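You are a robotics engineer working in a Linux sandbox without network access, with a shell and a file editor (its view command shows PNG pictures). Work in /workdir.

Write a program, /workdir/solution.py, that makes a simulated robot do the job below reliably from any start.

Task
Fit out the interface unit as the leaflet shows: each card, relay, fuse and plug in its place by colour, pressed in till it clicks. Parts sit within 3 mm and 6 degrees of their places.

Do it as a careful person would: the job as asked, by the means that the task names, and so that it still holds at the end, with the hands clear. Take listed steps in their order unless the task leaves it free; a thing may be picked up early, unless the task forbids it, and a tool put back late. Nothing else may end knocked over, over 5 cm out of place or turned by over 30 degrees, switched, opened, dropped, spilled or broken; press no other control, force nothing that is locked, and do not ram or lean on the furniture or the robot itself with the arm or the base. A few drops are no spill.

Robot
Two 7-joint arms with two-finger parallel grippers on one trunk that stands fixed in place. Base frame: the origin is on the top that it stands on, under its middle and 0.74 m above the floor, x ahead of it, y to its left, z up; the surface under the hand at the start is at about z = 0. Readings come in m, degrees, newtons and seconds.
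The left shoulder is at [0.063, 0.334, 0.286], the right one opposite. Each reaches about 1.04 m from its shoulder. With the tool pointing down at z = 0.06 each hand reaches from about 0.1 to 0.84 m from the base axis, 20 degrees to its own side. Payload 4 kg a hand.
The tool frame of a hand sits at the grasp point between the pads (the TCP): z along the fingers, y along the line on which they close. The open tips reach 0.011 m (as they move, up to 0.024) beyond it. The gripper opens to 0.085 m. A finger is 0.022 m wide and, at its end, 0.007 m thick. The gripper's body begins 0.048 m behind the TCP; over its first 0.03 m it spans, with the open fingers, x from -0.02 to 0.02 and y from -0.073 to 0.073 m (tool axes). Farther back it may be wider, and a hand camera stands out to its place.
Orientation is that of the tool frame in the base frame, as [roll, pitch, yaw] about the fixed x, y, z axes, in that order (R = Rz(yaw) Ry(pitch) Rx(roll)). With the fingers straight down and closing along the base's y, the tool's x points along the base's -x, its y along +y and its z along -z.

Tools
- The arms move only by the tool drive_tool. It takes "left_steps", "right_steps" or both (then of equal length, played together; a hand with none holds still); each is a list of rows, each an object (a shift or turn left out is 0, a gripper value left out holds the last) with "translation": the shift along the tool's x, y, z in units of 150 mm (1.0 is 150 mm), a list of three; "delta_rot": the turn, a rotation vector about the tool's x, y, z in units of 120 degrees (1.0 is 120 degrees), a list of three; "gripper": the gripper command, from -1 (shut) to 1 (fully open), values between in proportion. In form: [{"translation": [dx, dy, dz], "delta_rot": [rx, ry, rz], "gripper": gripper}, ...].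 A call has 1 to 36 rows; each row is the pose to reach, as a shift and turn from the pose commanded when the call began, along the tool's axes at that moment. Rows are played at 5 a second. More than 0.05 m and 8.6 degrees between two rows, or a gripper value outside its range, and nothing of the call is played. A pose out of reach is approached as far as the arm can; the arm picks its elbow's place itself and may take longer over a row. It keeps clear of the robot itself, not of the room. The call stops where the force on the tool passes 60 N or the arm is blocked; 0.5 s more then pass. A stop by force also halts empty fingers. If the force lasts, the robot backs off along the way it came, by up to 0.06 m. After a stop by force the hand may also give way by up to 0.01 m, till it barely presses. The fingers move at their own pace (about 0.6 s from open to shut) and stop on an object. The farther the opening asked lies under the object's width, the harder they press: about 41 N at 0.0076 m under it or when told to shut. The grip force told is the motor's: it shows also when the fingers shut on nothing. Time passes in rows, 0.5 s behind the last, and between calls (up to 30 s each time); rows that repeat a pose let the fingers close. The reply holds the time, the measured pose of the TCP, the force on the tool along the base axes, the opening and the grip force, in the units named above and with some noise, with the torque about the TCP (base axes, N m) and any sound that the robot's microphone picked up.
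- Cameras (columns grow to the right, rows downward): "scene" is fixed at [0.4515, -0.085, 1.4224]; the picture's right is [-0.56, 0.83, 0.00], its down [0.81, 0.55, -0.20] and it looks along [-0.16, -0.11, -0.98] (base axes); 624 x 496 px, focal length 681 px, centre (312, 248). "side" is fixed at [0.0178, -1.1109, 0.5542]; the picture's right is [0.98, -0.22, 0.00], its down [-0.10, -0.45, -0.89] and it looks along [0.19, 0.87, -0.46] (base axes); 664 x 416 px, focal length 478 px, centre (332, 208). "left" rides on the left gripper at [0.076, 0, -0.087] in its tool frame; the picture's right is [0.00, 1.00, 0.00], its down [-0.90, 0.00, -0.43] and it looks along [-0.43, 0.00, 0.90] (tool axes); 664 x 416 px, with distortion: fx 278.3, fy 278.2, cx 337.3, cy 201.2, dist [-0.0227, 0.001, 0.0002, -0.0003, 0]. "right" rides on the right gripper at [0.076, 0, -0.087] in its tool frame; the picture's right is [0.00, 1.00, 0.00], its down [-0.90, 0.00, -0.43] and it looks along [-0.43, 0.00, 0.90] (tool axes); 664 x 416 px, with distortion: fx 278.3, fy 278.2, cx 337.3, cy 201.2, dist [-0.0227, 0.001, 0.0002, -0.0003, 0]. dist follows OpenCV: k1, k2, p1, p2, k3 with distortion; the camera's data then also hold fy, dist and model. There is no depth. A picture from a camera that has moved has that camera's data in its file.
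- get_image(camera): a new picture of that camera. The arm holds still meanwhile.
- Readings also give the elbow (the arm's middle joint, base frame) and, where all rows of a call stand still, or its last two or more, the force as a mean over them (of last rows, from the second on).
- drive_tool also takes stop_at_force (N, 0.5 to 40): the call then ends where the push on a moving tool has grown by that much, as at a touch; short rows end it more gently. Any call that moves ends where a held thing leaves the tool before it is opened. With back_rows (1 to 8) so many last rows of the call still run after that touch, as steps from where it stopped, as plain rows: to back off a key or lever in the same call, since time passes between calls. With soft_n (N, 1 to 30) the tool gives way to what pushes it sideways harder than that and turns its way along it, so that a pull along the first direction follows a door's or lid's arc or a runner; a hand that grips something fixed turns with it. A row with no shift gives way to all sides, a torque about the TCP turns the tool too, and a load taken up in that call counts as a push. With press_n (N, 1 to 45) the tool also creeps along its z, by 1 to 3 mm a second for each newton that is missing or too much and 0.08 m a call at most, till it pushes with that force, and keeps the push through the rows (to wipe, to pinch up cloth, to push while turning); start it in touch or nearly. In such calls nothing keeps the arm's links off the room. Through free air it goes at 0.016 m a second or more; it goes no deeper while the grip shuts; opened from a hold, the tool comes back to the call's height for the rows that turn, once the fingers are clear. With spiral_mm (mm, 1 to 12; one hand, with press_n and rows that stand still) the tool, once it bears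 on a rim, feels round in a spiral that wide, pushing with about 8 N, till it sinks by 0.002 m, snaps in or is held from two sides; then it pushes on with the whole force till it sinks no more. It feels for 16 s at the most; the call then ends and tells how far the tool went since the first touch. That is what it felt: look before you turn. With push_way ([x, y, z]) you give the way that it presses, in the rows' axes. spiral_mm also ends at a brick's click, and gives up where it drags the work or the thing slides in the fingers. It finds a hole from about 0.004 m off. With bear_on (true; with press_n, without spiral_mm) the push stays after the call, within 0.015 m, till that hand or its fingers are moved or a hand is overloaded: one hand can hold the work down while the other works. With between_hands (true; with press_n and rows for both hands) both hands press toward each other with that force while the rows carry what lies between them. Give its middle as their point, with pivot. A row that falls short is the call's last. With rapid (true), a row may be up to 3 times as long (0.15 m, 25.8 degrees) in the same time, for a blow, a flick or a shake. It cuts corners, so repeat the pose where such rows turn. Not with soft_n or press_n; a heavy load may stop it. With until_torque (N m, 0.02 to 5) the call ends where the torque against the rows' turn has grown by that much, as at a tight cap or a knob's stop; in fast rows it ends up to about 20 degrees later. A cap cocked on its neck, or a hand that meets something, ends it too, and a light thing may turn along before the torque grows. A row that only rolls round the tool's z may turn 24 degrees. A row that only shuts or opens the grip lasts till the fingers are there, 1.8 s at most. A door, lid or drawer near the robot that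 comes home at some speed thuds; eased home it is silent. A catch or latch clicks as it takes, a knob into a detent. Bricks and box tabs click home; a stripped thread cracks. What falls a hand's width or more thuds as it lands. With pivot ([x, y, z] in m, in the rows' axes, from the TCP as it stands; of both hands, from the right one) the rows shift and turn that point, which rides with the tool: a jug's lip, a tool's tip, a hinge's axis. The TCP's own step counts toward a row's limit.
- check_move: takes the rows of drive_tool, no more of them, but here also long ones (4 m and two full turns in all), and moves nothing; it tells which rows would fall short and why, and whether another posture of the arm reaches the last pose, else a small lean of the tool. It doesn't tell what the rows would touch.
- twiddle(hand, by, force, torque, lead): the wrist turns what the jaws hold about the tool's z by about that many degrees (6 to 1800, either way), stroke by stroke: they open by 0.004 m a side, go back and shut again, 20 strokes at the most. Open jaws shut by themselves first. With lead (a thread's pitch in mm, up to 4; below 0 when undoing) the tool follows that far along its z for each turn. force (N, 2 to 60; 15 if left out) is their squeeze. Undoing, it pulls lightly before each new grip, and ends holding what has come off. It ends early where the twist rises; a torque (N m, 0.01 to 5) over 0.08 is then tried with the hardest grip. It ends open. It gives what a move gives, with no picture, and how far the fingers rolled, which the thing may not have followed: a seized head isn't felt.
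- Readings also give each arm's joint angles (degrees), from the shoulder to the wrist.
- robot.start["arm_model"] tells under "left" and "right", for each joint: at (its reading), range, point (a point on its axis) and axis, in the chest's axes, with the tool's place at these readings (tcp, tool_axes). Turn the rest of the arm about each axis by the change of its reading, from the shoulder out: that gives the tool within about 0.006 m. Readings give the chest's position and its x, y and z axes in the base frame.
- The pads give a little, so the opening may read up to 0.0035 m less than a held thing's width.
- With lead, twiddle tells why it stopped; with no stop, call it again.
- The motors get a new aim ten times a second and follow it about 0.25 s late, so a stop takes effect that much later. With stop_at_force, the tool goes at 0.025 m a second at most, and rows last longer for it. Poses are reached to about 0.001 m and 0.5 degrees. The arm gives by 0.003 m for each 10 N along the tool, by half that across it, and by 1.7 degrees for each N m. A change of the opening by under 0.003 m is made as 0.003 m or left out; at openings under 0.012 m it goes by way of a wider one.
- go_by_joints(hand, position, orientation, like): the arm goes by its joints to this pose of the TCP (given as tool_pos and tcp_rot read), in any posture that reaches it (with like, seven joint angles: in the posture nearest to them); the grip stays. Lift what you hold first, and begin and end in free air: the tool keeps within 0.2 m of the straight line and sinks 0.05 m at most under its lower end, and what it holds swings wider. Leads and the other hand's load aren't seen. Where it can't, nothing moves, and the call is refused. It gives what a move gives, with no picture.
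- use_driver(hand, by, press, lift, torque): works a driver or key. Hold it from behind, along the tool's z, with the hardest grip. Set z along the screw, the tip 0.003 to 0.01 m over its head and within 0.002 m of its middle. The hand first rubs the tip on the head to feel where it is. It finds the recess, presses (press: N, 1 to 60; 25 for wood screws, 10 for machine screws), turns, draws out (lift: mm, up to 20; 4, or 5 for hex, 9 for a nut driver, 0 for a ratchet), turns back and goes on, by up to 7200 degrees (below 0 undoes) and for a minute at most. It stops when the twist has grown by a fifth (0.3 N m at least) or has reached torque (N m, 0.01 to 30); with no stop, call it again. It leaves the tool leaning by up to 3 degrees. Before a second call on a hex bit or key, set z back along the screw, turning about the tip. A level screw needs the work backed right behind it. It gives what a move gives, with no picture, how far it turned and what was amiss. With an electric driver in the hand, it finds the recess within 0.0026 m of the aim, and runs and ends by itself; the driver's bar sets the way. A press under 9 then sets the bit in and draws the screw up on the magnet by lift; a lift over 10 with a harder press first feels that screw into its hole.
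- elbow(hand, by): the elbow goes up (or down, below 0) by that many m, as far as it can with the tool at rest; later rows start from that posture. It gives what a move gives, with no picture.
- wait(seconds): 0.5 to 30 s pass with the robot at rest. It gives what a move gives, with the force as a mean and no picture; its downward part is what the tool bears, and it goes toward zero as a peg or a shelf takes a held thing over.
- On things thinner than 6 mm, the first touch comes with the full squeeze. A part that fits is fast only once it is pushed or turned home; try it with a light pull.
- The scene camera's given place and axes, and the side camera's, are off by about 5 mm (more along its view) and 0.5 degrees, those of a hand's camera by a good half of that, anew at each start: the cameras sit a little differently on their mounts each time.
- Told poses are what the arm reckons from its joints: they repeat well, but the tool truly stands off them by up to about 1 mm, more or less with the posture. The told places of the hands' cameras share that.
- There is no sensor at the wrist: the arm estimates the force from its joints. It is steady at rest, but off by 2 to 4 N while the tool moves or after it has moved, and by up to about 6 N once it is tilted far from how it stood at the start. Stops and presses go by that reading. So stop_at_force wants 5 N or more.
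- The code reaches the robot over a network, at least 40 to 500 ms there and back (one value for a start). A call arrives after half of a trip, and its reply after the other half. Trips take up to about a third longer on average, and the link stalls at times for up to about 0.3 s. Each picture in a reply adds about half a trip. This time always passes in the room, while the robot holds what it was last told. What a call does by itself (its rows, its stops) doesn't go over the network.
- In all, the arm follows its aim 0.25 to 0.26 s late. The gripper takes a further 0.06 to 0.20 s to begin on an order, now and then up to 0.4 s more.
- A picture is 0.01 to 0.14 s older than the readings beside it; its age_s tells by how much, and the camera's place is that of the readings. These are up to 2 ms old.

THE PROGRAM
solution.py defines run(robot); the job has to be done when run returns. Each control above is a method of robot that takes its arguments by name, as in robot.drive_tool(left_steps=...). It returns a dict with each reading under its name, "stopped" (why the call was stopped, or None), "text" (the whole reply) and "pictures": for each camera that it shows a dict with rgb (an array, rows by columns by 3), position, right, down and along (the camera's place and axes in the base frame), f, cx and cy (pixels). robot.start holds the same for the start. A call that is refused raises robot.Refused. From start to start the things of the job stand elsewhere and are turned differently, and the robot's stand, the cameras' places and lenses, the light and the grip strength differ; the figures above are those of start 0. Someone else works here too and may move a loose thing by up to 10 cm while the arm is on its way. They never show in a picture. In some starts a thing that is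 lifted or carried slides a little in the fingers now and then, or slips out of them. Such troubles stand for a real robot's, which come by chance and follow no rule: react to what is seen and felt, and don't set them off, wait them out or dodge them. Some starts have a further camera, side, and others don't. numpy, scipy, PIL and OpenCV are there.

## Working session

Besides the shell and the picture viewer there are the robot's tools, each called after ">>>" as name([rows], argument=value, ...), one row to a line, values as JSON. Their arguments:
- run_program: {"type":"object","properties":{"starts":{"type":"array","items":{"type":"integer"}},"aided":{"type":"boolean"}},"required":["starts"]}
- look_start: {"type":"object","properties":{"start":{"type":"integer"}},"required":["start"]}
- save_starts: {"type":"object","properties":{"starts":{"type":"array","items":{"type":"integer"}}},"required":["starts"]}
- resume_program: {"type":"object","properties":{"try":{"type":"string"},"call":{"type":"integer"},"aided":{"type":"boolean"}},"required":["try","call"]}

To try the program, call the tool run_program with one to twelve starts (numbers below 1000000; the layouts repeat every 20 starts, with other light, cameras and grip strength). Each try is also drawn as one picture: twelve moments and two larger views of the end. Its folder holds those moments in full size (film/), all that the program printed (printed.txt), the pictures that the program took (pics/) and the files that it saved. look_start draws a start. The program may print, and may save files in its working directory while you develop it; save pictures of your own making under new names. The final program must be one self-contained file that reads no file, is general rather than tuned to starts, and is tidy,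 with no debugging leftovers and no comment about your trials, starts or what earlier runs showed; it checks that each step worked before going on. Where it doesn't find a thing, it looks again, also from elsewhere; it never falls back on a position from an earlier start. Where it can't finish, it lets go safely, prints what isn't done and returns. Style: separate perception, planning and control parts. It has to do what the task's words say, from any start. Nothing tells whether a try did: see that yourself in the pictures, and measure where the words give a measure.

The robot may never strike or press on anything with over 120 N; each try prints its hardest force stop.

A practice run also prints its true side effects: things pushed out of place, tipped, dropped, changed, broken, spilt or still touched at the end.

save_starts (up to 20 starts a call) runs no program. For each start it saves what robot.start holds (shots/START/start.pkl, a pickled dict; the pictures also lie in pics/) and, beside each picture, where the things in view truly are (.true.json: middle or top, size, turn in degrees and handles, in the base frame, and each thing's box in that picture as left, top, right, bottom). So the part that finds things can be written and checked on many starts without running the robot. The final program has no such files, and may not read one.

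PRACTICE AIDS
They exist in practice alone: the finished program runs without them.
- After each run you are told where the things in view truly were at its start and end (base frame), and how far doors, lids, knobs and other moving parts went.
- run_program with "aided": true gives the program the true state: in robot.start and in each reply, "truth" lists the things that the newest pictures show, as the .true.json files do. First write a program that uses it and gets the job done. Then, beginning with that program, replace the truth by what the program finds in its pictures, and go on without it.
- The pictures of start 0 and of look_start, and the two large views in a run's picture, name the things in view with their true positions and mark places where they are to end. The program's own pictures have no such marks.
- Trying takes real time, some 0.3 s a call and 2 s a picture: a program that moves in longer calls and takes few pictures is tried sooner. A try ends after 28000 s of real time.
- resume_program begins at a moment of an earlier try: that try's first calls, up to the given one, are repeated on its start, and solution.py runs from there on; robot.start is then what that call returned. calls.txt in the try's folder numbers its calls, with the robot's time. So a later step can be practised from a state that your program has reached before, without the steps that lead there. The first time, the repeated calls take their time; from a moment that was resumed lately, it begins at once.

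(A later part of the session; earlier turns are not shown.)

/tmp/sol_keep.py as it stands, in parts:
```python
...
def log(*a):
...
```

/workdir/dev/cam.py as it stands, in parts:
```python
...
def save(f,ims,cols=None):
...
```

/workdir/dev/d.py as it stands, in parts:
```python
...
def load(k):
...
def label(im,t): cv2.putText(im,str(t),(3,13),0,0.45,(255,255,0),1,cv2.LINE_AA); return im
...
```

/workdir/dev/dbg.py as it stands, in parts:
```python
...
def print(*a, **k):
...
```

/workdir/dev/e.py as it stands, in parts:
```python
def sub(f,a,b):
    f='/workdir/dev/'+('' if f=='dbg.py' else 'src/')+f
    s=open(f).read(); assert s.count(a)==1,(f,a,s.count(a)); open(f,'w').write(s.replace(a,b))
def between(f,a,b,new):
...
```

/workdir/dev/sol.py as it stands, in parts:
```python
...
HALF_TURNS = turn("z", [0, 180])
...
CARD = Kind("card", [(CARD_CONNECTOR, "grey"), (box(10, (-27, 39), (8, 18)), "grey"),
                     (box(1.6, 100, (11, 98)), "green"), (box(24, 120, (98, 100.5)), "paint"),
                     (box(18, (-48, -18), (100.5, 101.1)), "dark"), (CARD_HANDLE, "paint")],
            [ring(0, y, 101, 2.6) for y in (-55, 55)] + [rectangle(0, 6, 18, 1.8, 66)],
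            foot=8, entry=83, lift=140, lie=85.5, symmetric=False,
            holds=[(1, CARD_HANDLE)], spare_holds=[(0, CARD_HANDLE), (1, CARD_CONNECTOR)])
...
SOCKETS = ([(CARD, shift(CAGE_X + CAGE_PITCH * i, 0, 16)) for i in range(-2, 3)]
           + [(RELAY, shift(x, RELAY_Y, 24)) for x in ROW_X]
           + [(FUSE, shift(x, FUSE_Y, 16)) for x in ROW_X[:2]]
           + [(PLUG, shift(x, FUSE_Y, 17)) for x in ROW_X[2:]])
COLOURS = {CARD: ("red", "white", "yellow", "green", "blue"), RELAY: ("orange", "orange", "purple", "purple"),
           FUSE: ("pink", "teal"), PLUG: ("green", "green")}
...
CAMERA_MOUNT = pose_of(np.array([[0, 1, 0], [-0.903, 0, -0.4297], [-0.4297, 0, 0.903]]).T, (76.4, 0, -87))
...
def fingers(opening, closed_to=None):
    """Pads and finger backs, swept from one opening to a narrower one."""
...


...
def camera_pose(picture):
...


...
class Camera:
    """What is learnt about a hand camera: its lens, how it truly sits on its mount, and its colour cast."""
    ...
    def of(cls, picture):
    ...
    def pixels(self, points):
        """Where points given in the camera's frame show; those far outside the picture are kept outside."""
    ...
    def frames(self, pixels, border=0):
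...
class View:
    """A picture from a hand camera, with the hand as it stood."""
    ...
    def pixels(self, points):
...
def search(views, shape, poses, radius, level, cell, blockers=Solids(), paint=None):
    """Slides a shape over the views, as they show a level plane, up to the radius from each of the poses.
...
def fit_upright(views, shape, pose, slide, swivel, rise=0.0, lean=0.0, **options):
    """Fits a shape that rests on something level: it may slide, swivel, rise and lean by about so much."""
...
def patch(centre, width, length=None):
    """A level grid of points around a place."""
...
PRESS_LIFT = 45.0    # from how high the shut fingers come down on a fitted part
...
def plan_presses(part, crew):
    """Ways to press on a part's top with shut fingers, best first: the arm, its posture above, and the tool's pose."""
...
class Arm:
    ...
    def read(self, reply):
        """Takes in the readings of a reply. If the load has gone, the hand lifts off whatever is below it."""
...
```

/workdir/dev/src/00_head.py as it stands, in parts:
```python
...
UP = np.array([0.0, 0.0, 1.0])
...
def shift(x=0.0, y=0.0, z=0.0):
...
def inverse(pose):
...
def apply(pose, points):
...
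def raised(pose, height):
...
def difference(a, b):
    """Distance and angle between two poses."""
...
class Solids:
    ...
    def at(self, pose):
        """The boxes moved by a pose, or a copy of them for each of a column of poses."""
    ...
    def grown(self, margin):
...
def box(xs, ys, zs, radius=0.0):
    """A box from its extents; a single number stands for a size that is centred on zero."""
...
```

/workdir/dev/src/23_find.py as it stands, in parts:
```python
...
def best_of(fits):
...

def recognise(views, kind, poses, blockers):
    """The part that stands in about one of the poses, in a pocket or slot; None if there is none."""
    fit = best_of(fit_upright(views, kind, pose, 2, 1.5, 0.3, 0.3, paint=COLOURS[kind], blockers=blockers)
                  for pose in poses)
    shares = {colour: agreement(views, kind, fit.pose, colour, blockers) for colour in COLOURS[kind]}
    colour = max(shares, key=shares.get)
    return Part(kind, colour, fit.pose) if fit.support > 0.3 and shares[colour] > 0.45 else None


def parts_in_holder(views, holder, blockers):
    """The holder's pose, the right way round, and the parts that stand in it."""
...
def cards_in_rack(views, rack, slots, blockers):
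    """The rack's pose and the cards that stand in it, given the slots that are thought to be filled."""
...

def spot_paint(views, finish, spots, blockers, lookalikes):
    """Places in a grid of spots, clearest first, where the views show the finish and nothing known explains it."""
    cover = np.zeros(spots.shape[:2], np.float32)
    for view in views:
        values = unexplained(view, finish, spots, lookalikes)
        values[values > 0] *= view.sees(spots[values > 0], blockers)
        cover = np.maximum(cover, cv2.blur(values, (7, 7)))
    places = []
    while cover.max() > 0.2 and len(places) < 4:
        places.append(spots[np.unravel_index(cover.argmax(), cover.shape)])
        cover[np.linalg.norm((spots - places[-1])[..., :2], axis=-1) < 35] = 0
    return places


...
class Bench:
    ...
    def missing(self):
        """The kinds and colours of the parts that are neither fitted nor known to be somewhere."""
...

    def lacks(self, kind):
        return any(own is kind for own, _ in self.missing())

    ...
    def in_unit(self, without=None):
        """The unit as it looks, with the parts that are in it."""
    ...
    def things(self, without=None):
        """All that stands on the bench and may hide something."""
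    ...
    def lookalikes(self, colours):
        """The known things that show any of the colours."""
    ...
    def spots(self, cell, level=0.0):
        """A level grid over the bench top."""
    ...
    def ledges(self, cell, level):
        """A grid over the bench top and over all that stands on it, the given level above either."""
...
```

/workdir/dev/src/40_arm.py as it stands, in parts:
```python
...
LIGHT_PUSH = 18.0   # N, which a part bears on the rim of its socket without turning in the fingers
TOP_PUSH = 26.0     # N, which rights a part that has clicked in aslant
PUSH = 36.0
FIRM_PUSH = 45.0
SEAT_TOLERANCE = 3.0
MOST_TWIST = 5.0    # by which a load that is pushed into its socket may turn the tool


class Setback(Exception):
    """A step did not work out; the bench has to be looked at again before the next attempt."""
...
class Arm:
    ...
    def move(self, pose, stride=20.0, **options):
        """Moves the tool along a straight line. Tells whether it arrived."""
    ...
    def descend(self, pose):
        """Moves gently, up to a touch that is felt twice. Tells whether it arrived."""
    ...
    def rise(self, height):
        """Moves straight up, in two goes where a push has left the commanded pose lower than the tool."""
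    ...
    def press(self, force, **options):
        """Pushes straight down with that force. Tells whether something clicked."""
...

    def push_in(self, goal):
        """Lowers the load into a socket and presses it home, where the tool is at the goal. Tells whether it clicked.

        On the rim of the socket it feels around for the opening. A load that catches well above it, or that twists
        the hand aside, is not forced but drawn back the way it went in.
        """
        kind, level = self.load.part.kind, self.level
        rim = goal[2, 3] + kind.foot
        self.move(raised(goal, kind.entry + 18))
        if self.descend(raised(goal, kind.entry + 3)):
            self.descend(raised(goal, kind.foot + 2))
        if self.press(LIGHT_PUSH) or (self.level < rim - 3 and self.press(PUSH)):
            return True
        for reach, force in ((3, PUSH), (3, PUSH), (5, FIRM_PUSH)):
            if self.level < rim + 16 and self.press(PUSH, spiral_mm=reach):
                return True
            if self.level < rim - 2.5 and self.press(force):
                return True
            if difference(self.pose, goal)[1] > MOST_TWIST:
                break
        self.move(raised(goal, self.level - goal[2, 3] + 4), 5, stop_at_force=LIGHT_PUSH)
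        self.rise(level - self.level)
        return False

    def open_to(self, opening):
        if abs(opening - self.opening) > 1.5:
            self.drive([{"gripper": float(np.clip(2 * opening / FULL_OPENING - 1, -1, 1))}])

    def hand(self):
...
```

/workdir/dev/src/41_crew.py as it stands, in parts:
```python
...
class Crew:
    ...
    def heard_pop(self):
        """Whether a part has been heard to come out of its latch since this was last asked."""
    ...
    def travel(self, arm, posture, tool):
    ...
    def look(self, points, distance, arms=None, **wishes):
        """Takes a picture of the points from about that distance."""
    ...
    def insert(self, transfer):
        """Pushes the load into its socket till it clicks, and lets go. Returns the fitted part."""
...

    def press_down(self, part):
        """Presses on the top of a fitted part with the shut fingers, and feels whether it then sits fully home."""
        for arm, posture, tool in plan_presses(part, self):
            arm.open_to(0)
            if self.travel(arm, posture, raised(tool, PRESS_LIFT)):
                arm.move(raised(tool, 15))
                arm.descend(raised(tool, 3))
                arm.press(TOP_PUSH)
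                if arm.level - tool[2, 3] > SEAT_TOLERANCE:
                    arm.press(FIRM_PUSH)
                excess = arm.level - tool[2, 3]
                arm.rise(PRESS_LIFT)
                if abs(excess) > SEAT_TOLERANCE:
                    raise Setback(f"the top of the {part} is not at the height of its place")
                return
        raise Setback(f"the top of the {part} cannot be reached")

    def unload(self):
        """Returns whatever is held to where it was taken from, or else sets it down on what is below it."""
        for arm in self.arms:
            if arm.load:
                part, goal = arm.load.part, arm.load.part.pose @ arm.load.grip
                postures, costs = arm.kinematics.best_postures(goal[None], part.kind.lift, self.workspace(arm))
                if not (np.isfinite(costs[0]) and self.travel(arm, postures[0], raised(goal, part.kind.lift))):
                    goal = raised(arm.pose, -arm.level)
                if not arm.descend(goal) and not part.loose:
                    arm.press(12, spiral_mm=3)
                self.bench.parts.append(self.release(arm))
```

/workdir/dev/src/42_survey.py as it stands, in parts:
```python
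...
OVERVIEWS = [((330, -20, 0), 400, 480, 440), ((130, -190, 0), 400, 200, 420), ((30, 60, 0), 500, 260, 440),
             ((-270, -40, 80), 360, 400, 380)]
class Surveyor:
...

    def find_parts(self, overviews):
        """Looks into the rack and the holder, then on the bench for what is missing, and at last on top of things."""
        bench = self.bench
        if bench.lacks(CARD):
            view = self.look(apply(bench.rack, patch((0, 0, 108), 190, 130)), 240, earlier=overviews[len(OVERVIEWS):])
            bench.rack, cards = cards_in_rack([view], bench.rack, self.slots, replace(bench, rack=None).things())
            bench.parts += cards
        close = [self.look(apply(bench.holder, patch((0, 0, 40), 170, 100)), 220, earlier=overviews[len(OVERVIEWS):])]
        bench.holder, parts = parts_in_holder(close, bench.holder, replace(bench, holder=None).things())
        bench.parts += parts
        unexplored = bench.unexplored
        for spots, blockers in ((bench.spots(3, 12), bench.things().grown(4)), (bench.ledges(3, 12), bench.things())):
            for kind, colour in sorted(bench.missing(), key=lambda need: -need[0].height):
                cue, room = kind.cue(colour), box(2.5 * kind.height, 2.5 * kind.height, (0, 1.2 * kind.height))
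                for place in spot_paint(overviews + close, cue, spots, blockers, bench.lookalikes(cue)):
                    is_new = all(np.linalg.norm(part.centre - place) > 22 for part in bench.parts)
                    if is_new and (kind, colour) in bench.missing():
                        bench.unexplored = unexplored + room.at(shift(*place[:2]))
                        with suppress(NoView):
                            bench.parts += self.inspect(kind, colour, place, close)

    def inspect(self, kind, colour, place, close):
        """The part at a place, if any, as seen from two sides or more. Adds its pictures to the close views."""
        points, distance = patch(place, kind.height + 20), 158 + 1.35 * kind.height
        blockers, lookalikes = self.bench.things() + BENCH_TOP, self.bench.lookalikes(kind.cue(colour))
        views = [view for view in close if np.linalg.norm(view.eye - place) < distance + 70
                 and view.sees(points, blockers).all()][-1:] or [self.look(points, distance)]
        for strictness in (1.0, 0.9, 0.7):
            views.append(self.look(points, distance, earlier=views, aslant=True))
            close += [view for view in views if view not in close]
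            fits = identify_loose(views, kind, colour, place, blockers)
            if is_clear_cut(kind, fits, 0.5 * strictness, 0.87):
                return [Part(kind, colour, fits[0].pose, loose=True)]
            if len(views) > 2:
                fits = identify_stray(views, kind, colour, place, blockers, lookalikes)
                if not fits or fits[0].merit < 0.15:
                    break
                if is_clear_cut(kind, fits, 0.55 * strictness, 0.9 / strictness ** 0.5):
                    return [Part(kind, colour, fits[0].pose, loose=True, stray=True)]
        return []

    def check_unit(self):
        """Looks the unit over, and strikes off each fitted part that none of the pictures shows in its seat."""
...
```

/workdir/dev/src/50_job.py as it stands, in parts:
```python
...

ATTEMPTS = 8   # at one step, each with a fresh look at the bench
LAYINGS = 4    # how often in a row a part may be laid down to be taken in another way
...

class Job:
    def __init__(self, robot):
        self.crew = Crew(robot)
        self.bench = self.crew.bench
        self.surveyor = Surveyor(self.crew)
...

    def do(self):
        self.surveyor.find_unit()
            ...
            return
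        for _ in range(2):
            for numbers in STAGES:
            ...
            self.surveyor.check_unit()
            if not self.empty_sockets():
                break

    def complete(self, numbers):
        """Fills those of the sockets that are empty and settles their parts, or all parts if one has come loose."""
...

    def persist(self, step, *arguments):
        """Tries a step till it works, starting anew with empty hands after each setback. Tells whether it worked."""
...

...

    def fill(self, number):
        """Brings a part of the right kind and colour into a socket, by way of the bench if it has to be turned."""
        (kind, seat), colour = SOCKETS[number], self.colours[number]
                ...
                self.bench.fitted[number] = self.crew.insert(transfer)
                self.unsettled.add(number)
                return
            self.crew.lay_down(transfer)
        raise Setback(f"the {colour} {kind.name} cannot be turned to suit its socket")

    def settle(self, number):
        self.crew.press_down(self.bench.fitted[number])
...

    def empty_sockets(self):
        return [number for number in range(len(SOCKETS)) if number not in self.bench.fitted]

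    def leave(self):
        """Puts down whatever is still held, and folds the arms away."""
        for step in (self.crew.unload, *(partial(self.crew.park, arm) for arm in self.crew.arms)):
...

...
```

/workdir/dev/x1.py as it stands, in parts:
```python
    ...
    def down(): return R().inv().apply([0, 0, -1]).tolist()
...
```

View /workdir/runs/052_start256/film.png

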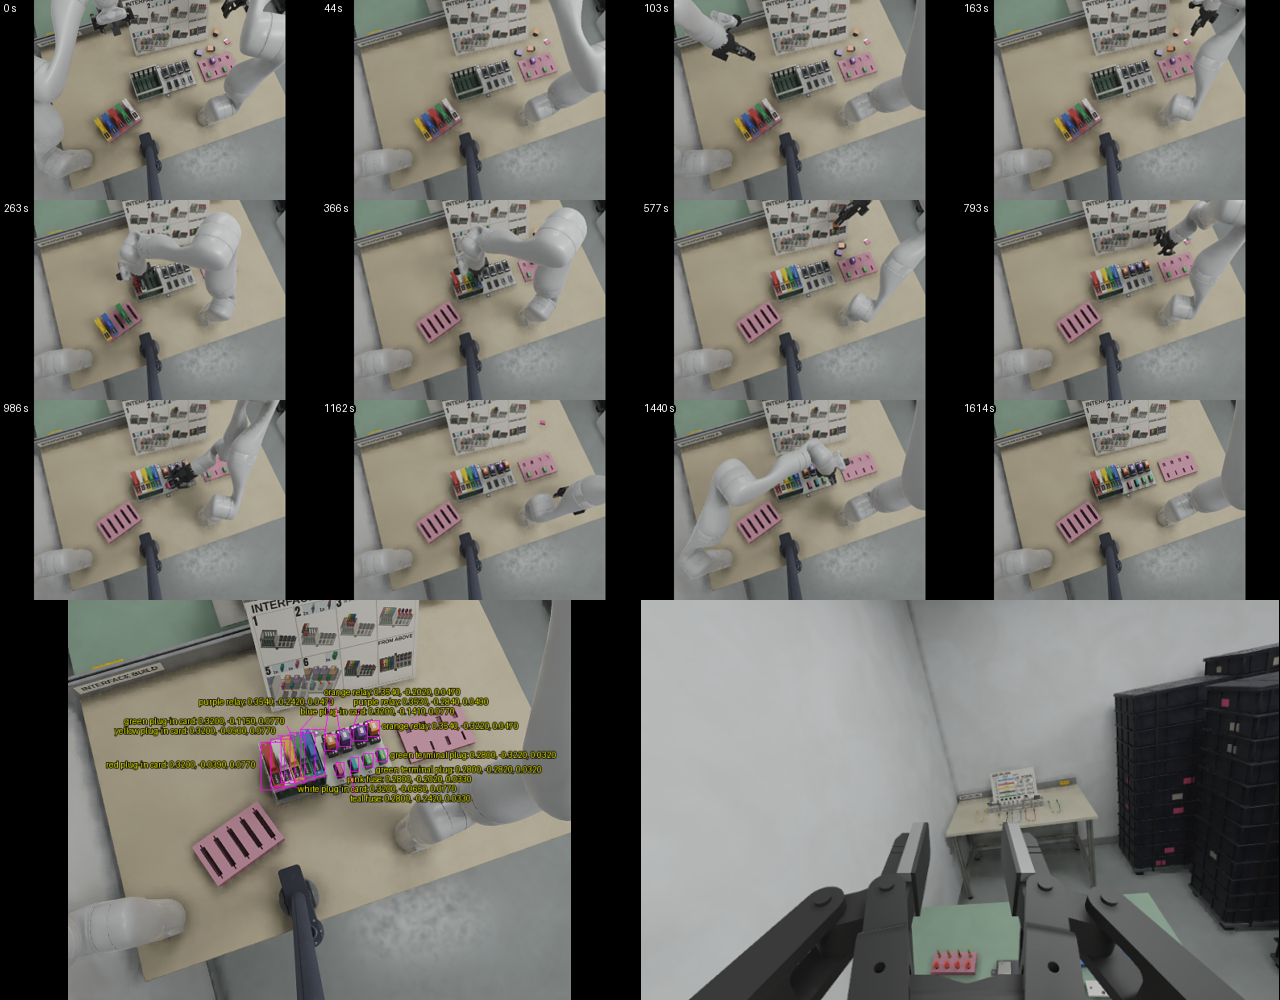

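```bash
cd /workdir && cat > dev/track.py <<'E'
from w import *
import json,os
from PIL import Image
def views(run):
    d=glob.glob('/workdir/runs/%s*'%run)[0]
    calls=[l.split() for l in open(d+'/calls.txt') if 'get_image' in l]
    pics=sorted((f for f in os.listdir(d+'/pics') if f.endswith('.png') and not f.startswith('000')),key=lambda f:int(f.split('_')[0]))
    out=[]
    for c,f in zip(calls,pics):
        p=json.load(open(d+'/pics/'+f[:-4]+'.json')); p['rgb']=np.array(Image.open(d+'/pics/'+f).convert('RGB'))
        told=camera_pose(p); out.append((int(c[0]),float(c[1]),View(Camera.of(p),p['rgb'].astype(np.float32),told,told@inverse(CAMERA_MOUNT),85.0)))
    return out
if __name__=='__main__':
    run=sys.argv[1]; c=np.array(sys.argv[2:5],float); t0=float(sys.argv[5]); ims=[]
    for n,t,v in views(run):
        dist=np.linalg.norm(v.eye-c)
        if t>t0 and v.camera.frames(v.pixels(c),20) and dist<480:
            sc=dist/60; uv=(v.pixels(c)+.5)*sc; raw=cv2.resize(v.image.astype(np.uint8),None,fx=sc,fy=sc,interpolation=cv2.INTER_CUBIC)
            x0=int(np.clip(uv[0]-200,0,raw.shape[1]-400)); y0=int(np.clip(uv[1]-200,0,raw.shape[0]-400))
            ims.append(label(raw[y0:y0+400,x0:x0+400].copy(),'#%d %.0fs'%(n,t)))
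    print(len(ims)); save('/workdir/view/k.png',ims[-12:] if len(sys.argv)<7 else ims[:12],4)
E
python3 dev/track.py 052_start256 354 -282 60 640 1; awk '$1>=270 && $1<=345' runs/052_start256/calls.txt | grep get_image | tr '\n' ';'
```

```text
24
272 632.7 s get_image;289 668.4 s get_image;303 696.2 s get_image;311 710.6 s get_image;328 745.5 s get_image;335 761.0 s get_image;
```

View /workdir/view/k.png

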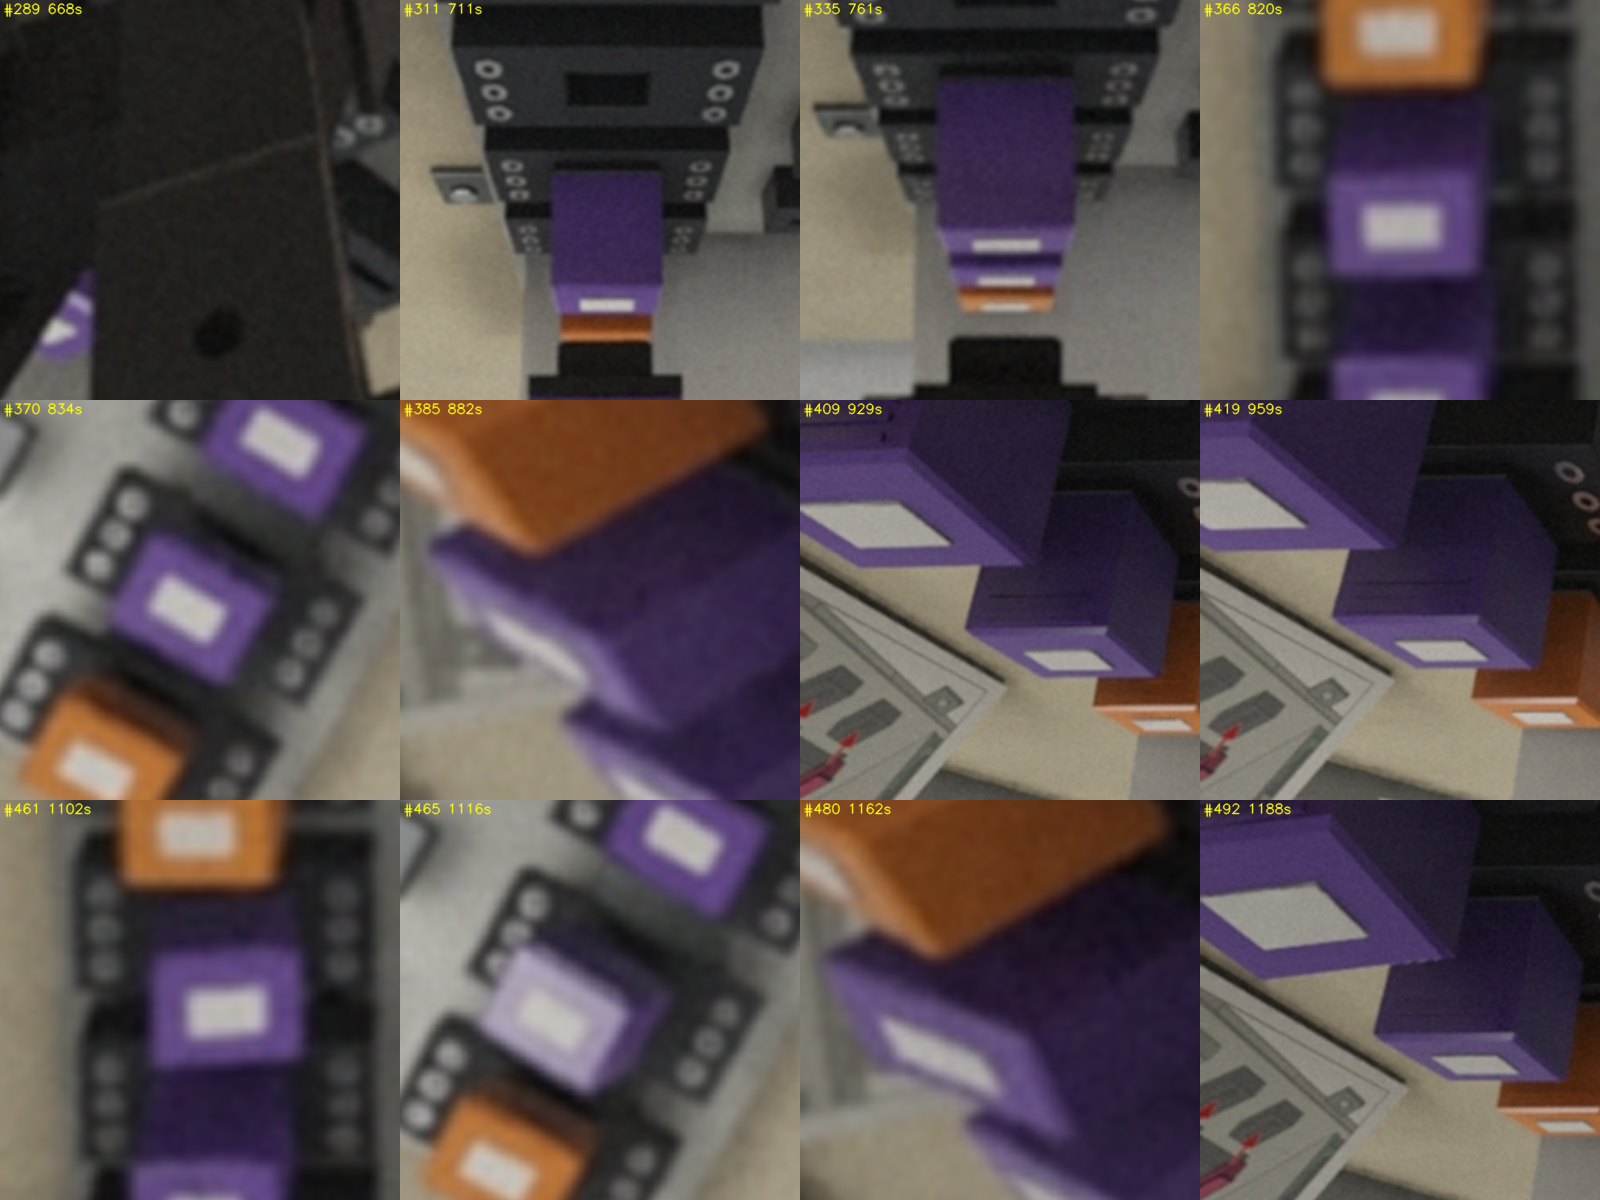

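```bash
cd /workdir && python3 - <<'E'
import glob,re,collections,numpy as np
foot={'card':8,'relay':8,'fuse':10,'plug':9}
ex=collections.defaultdict(list); seqs=[]
for p in sorted(glob.glob('runs/0[345]*/log.txt')):
    L=open(p).read().splitlines(); cur=None; top=None
    for l in L:
        w=l.split()
        if len(w)<4: continue
        if w[2]=='held': cur=dict(run=p.split('/')[1],n=w[1],kind=w[4],steps=[],short=False); seqs.append(cur); top=None
        elif w[2]=='top':
            cur=None; m=re.search(r'array\(\[([^\]]*)\]',l); top=(w[4],float(m.group(1).split(',')[2])) if m else None
        elif w[2] in('==','>>>'): cur=top=None
        elif w[2]=='move' and cur and not cur['steps']: cur['short']=True
        elif w[2]=='press':
            dz=float(re.search(r'\[([^\]]*)\]',l).group(1).split()[2]); z=float(re.search(r' z ([\d.]+)',l).group(1))
            if cur: cur['steps'].append((z,dz,'snap' in l,w[4] if w[4][0]!='[' else ''))
            elif top: ex[top[0]].append(z-top[1]); top=None
for k,v in ex.items(): print(k,len(v),np.percentile(v,[0,1,50,99,100]).round(1))
low=collections.defaultdict(list)
for s in seqs:
    if s['steps'] and not s['short']:
        g=s['steps'][0][0]-s['steps'][0][1]-foot[s['kind']]-2
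        lv=[round(z-g,1) for z,*_ in s['steps']]; ok=s['steps'][-1][2]
        if ok: low[s['kind']].append(lv[-1])
        if min(lv)<-4.5 or not ok: print(s['run'],s['n'],s['kind'],' '.join('%s%s'%(a,'s' if st[3] else '') for a,st in zip(lv,s['steps'])),'CLICK' if ok else 'fail')
for k,v in low.items(): print(k,len(v),np.percentile(v,[0,1,5,50,99,100]).round(1))
E
```

```text
Traceback (most recent call last):
  File "<stdin>", line 15, in <module>
AttributeError: 'NoneType' object has no attribute 'group'
```

```bash
cd /workdir && cat > dev/pst.py <<'E'
import glob,re,collections,numpy as np,sys
foot={'card':8,'relay':8,'fuse':10,'plug':9}
ex=collections.defaultdict(list); seqs=[]
for p in sorted(glob.glob('/workdir/runs/%s*/log.txt'%sys.argv[1])):
    L=open(p).read().splitlines(); cur=None; top=None
    for l in L:
        w=l.split()
        if len(w)<4: continue
        if w[2]=='held': cur=dict(run=p.split('/')[-2],n=w[1],kind=w[4],steps=[],short=False); seqs.append(cur); top=None
        elif w[2]=='top':
            cur=None; m=re.search(r'array\(\[([^\]]*)\]',l); top=(w[4],float(m.group(1).split(',')[2])) if m else None
        elif w[2] in('==','>>>'): cur=top=None
        elif w[2]=='move' and cur and not cur['steps']: cur['short']=True
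        elif w[2]=='press' and re.search(r' z ([\d.]+)',l):
            dz=float(re.search(r'\[([^\]]*)\]',l).group(1).split()[2]); z=float(re.search(r' z ([\d.]+)',l).group(1))
            if cur: cur['steps'].append((z,dz,'snap' in l,w[4] if w[4][0]!='[' else ''))
            elif top: ex[top[0]].append(z-top[1]); top=None
for k,v in ex.items(): print(k,len(v),np.percentile(v,[0,1,50,99,100]).round(1))
low=collections.defaultdict(list)
for s in seqs:
    if s['steps'] and not s['short']:
        g=s['steps'][0][0]-s['steps'][0][1]-foot[s['kind']]-2
        lv=[round(z-g,1) for z,*_ in s['steps']]; ok=s['steps'][-1][2]
        if ok: low[s['kind']].append(lv[-1])
        if min(lv)<-5 or not ok: print(s['run'],s['n'],s['kind'],' '.join('%s%s'%(a,'s' if st[3] else '') for a,st in zip(lv,s['steps'])),'CLICK' if ok else 'fail')
for k,v in low.items(): print(k,len(v),np.percentile(v,[0,1,5,50,99,100]).round(1))
E
python3 dev/pst.py '0[345]'
```

```text
relay 148 [0.2 0.3 1.1 1.7 1.8]
fuse 74 [0.  0.  0.5 1.  1.1]
plug 74 [1.2 1.3 2.  2.5 2.6]
card 66 [-0.1  0.   0.6  1.2  1.2]
040_start222 #252 fuse 10.0 9.8s -6.6s CLICK
045_start210 #375 fuse 10.8 -12.5s CLICK
046_start216 #322 fuse 11.1 10.2s -4.8s -6.3 -9.6s -10.4 fail
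046_start216 #334 fuse 6.4 5.8 -1.9s -3.0 -7.2s -7.4 -7.1s -7.4 fail
046_start216 #348 fuse -1.8 -8.0 -6.3s -8.1 -4.8s -6.8 -5.4s -7.1 fail
046_start216 #469 fuse 11.8 -6.8s CLICK
046_start219 #311 fuse 4.6 -5.4 CLICK
047_start227 #126 card 1.9 -5.4 CLICK
047_start232 #65 card 2.3 -7.9 CLICK
047_start232 #123 card 6.9 7.2s 6.8s 7.0s fail
051_start250 #320 fuse 3.8 -7.9 CLICK
051_start250 #348 fuse 3.7 -11.2 CLICK
card 184 [-7.9 -4.7 -3.2 -1.2  0.5  2. ]
relay 145 [-2.9 -2.3 -1.7  0.3  2.3  2.8]
fuse 72 [-12.5 -11.6  -6.7   0.2   2.2   2.3]
plug 74 [-4.8 -4.6 -2.4  0.5  1.7  1.9]
```

```bash
cd /workdir && cp -r dev/src dev/src_bak_052 && python3 - <<'E'
import sys; sys.path.insert(0,'/workdir/dev')
from e import *
# ---- arm
between('40_arm.py','    def push_in(self, goal):','    def open_to(self','''    def push_in(self, goal):
        """Lowers the load into a socket and presses it home, where the tool is at the goal. Tells whether it clicked.

        On the rim of the socket it feels around for the opening. A load that catches well above it, twists the hand
        aside or gives way in the fingers is not forced but drawn back the way it went in.
        """
        part, start = self.load.part, self.level
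        rim = goal[2, 3] + part.kind.foot
        self.move(raised(goal, part.kind.entry + 18))
        if self.descend(raised(goal, part.kind.entry + 3)):
            self.descend(raised(goal, part.kind.foot + 2))
        if self.press(LIGHT_PUSH):
            return True
        for force, reach in ((PUSH, 0), (PUSH, 3), (PUSH, 0), (PUSH, 3), (PUSH, 0), (PUSH, 5), (FIRM_PUSH, 0)):
            if self.level < goal[2, 3] - MOST_OVERRUN or (reach and difference(self.pose, goal)[1] > MOST_TWIST):
                break
            if reach and self.level < rim + 16 and self.press(force, spiral_mm=reach):
                return True
            if not reach and self.level < rim - 3 and self.press(force):
                return True
        overrun = goal[2, 3] - self.level
        self.move(raised(goal, 4 - overrun), 5, stop_at_force=LIGHT_PUSH)
        self.rise(start - self.level)
        if overrun > MOST_OVERRUN:
            raise Setback(f"the {part} has given way in the fingers")
        return False

''')
sub('40_arm.py','''SEAT_TOLERANCE = 3.0
MOST_TWIST = 5.0    # by which a load that is pushed into its socket may turn the tool
''','''MOST_TWIST = 5.0    # by which a load that is pushed into its socket may turn the tool
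MOST_OVERRUN = 6.0  # by which the tool may sink below where it would be with its load at home
SEAT_TOLERANCE = 4.0
''')
# ---- crew
between('41_crew.py','    def press_down(self, part):','    def unload(self','''    def press_down(self, part):
        """Presses on the top of a fitted part with the shut fingers. Tells whether it is then felt to sit home."""
        for arm, posture, tool in plan_presses(part, self):
            arm.open_to(0)
            if self.travel(arm, posture, raised(tool, PRESS_LIFT)):
                arm.move(raised(tool, 15))
                arm.descend(raised(tool, 3))
                arm.press(TOP_PUSH)
                if arm.level - tool[2, 3] > 0.7 * SEAT_TOLERANCE:
                    arm.press(FIRM_PUSH)
                excess = arm.level - tool[2, 3]
                arm.rise(PRESS_LIFT - excess)
                return abs(excess) < SEAT_TOLERANCE
        raise Setback(f"the top of the {part} cannot be reached")

''')
# ---- job
between('50_job.py','ATTEMPTS = 8','class Job:','''ROUNDS = 5     # over all sockets
ATTEMPTS = 8   # at one step, each with a fresh look at the bench
LAYINGS = 4    # how often in a row a part may be laid down to be taken in another way


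''')
between('50_job.py','        for _ in range(2):','    def persist(self','''        for _ in range(ROUNDS):
            before = dict(self.bench.fitted)
            self.go_round()
            if self.bench.fitted == before:   # else the work on a later part may have nudged an earlier one
                self.surveyor.check_unit()
            if self.bench.fitted == before:
                break

    def go_round(self):
        """Sees to each socket in turn, and goes back to those that are filled if a part is heard to come loose."""
        for number in range(len(SOCKETS)):
            self.persist(self.complete, number)
            if self.crew.heard_pop():
                for other in sorted(self.bench.fitted):
                    self.persist(self.complete, other)

''')
sub('50_job.py','''    def fill(self, number):
''','''    def complete(self, number):
        """Fills a socket if it is empty, and presses its part down. A part that is not felt at home is struck off."""
        if number not in self.bench.fitted:
            self.fill(number)
        self.unsettled.add(number)
        if not self.crew.press_down(self.bench.fitted[number]):
            raise Setback(f"the top of the {self.bench.fitted.pop(number)} is not at the height of its place")
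        self.unsettled.remove(number)

    def fill(self, number):
''')
sub('50_job.py','''                self.unsettled.add(number)
                return
''','''                return
''')
between('50_job.py','    def settle(self','    def leave(self','')
sub('50_job.py','self.empty_sockets()','self.bench.empty_sockets()')
# ---- perception
sub('23_find.py','''    def lacks(self, kind):
''','''    def empty_sockets(self):
        return [number for number in range(len(SOCKETS)) if number not in self.fitted]

    def lacks(self, kind):
''')
sub('23_find.py','''def recognise(views, kind, poses, blockers):
    """The part that stands in about one of the poses, in a pocket or slot; None if there is none."""
    fit = best_of(fit_upright(views, kind, pose, 2, 1.5, 0.3, 0.3, paint=COLOURS[kind], blockers=blockers)
                  for pose in poses)
''','''def recognise(views, kind, poses, blockers, play=0.3):
    """The part that stands in about one of the poses, in a pocket, slot or socket; None if there is none."""
    fit = best_of(fit_upright(views, kind, pose, 2, 1.5, play, play, paint=COLOURS[kind], blockers=blockers)
                  for pose in poses)
''')
sub('23_find.py','''def spot_paint(''','''def parts_in_sockets(views, kind, seats, blockers):
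    """The parts that stand on any of the seats, either way round and whether or not they have clicked in."""
    found = [recognise(views, kind, [raised(seat @ flip, height) for flip in HALF_TURNS[:3 - len(kind.turns)]
                                     for height in (0, 4, 8)], blockers, 1.5) for seat in seats]
    return [part for part in found if part]


def spot_paint(''')
between('42_survey.py','    def find_parts(self','    def inspect(self','''    def find_parts(self, overviews):
        """Looks into the rack and the holder, then for what is missing on the bench, in the sockets and on things."""
        bench = self.bench
        if bench.lacks(CARD):
            view = self.look(apply(bench.rack, patch((0, 0, 108), 190, 130)), 240, earlier=overviews[len(OVERVIEWS):])
            bench.rack, cards = cards_in_rack([view], bench.rack, self.slots, replace(bench, rack=None).things())
            bench.parts += cards
        close = [self.look(apply(bench.holder, patch((0, 0, 40), 170, 100)), 220, earlier=overviews[len(OVERVIEWS):])]
        bench.holder, parts = parts_in_holder(close, bench.holder, replace(bench, holder=None).things())
        bench.parts += parts
        self.search_spots(bench.spots(3, 12), bench.things().grown(4), overviews, close)
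        for kind in filter(bench.lacks, COLOURS):
            self.search_sockets(kind)
        self.search_spots(bench.ledges(3, 12), bench.things(), overviews, close)

    def search_spots(self, spots, blockers, overviews, close):
        """Inspects those of the spots that show the colour of a missing part."""
        bench, unexplored = self.bench, self.bench.unexplored
        for kind, colour in sorted(bench.missing(), key=lambda need: -need[0].height):
            cue, room = kind.cue(colour), box(2.5 * kind.height, 2.5 * kind.height, (0, 1.2 * kind.height))
            for place in spot_paint(overviews + close, cue, spots, blockers, bench.lookalikes(cue)):
                is_new = all(np.linalg.norm(part.centre - place) > 22 for part in bench.parts)
                if is_new and (kind, colour) in bench.missing():
                    bench.unexplored = unexplored + room.at(shift(*place[:2]))
                    with suppress(NoView):
                        bench.parts += self.inspect(kind, colour, place, close)
        bench.unexplored = unexplored

    def search_sockets(self, kind):
        """Looks whether a missing part of that kind has dropped into one of the empty sockets."""
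        bench, views = self.bench, []
        seats = [bench.unit @ SOCKETS[number][1] for number in bench.empty_sockets() if SOCKETS[number][0] is kind]
        points = np.concatenate([patch(seat[:3, 3] + kind.height * UP, kind.height / 2) for seat in seats])
        for aslant in (False, True):
            views.append(self.look(points, 215, earlier=views, aslant=aslant))
        for part in parts_in_sockets(views, kind, seats, bench.in_unit()):
            if (kind, part.colour) in bench.missing():
                bench.parts.append(part)

''')
E
cat dev/e.py; cat dev/src/50_job.py | sed -n 1,100p
```

```text
def sub(f,a,b):
    f='/workdir/dev/'+('' if f=='dbg.py' else 'src/')+f
    s=open(f).read(); assert s.count(a)==1,(f,a,s.count(a)); open(f,'w').write(s.replace(a,b))
def between(f,a,b,new):
    f='/workdir/dev/'+('' if f=='dbg.py' else 'src/')+f
    s=open(f).read(); i=s.index(a); j=s.index(b,i) if b else len(s); open(f,'w').write(s[:i]+new+s[j:])
# ======================================================================================================================
# The job
# ======================================================================================================================

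ROUNDS = 5     # over all sockets
ATTEMPTS = 8   # at one step, each with a fresh look at the bench
LAYINGS = 4    # how often in a row a part may be laid down to be taken in another way


class Job:
    def __init__(self, robot):
        self.crew = Crew(robot)
        self.bench = self.crew.bench
        self.surveyor = Surveyor(self.crew)
        self.colours = []                       # for each socket, from the leaflet
        self.tried = [[] for _ in SOCKETS]      # for each socket, the transfers begun so far
        self.unsettled = set()                  # the sockets whose part has yet to be felt to sit fully home

    def do(self):
        self.surveyor.find_unit()
        for arm in (self.crew.right, self.crew.left):
            self.surveyor.calibrate(arm)
        if not self.persist(self.read_leaflet):
            return
        for _ in range(ROUNDS):
            before = dict(self.bench.fitted)
            self.go_round()
            if self.bench.fitted == before:   # else the work on a later part may have nudged an earlier one
                self.surveyor.check_unit()
            if self.bench.fitted == before:
                break

    def go_round(self):
        """Sees to each socket in turn, and goes back to those that are filled if a part is heard to come loose."""
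        for number in range(len(SOCKETS)):
            self.persist(self.complete, number)
            if self.crew.heard_pop():
                for other in sorted(self.bench.fitted):
                    self.persist(self.complete, other)

    def persist(self, step, *arguments):
        """Tries a step till it works, starting anew with empty hands after each setback. Tells whether it worked."""
        setbacks = Counter()
        while setbacks.total() < ATTEMPTS and max(setbacks.values(), default=0) < ATTEMPTS / 2:
            try:
                self.crew.unload()
                if not self.surveyor.up_to_date:
                    self.surveyor.survey()
                step(*arguments)
                return True
            except Setback as setback:
                print(f"Setback: {setback}.")
                setbacks[str(setback)] += 1
                self.surveyor.distrust()
        return False

    def read_leaflet(self):
        self.colours = self.surveyor.read_leaflet()

    def complete(self, number):
        """Fills a socket if it is empty, and presses its part down. A part that is not felt at home is struck off."""
        if number not in self.bench.fitted:
            self.fill(number)
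        self.unsettled.add(number)
        if not self.crew.press_down(self.bench.fitted[number]):
            raise Setback(f"the top of the {self.bench.fitted.pop(number)} is not at the height of its place")
        self.unsettled.remove(number)

    def fill(self, number):
        """Brings a part of the right kind and colour into a socket, by way of the bench if it has to be turned."""
        (kind, seat), colour = SOCKETS[number], self.colours[number]
        for _ in range(LAYINGS + 1):
            parts = [part for part in self.bench.parts if part.kind is kind and part.colour == colour]
            strays = [part for part in parts if part.stray]
            transfer = choose_transfer(strays or parts, self.bench.unit @ seat, self.crew, self.tried[number])
            if transfer is None:
                raise Setback(f"no {colour} {kind.name} can be {'reached' if parts else 'found'}")
            self.tried[number].append(transfer)
            self.crew.take(transfer)
            if not transfer.staged:
                self.bench.fitted[number] = self.crew.insert(transfer)
                return
            self.crew.lay_down(transfer)
        raise Setback(f"the {colour} {kind.name} cannot be turned to suit its socket")

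    def leave(self):
        """Puts down whatever is still held, and folds the arms away."""
        for step in (self.crew.unload, *(partial(self.crew.park, arm) for arm in self.crew.arms)):
            try:
                step()
            except (Setback, Hazard) as trouble:
                print(f"While leaving, {trouble}.")

    def report(self):
        if not self.colours:
            return "Not done: no part is fitted."
        faults = dict.fromkeys(self.unsettled, "may not sit fully home")
        faults.update(dict.fromkeys(self.bench.empty_sockets(), "is not fitted"))
        left = [f"the {self.colours[i]} {SOCKETS[i][0].name} for place {i + 1} {faults[i]}" for i in sorted(faults)]
        return f"Not done: {'; '.join(left)}." if left else "Done: every part has clicked in and shows in its place."
```

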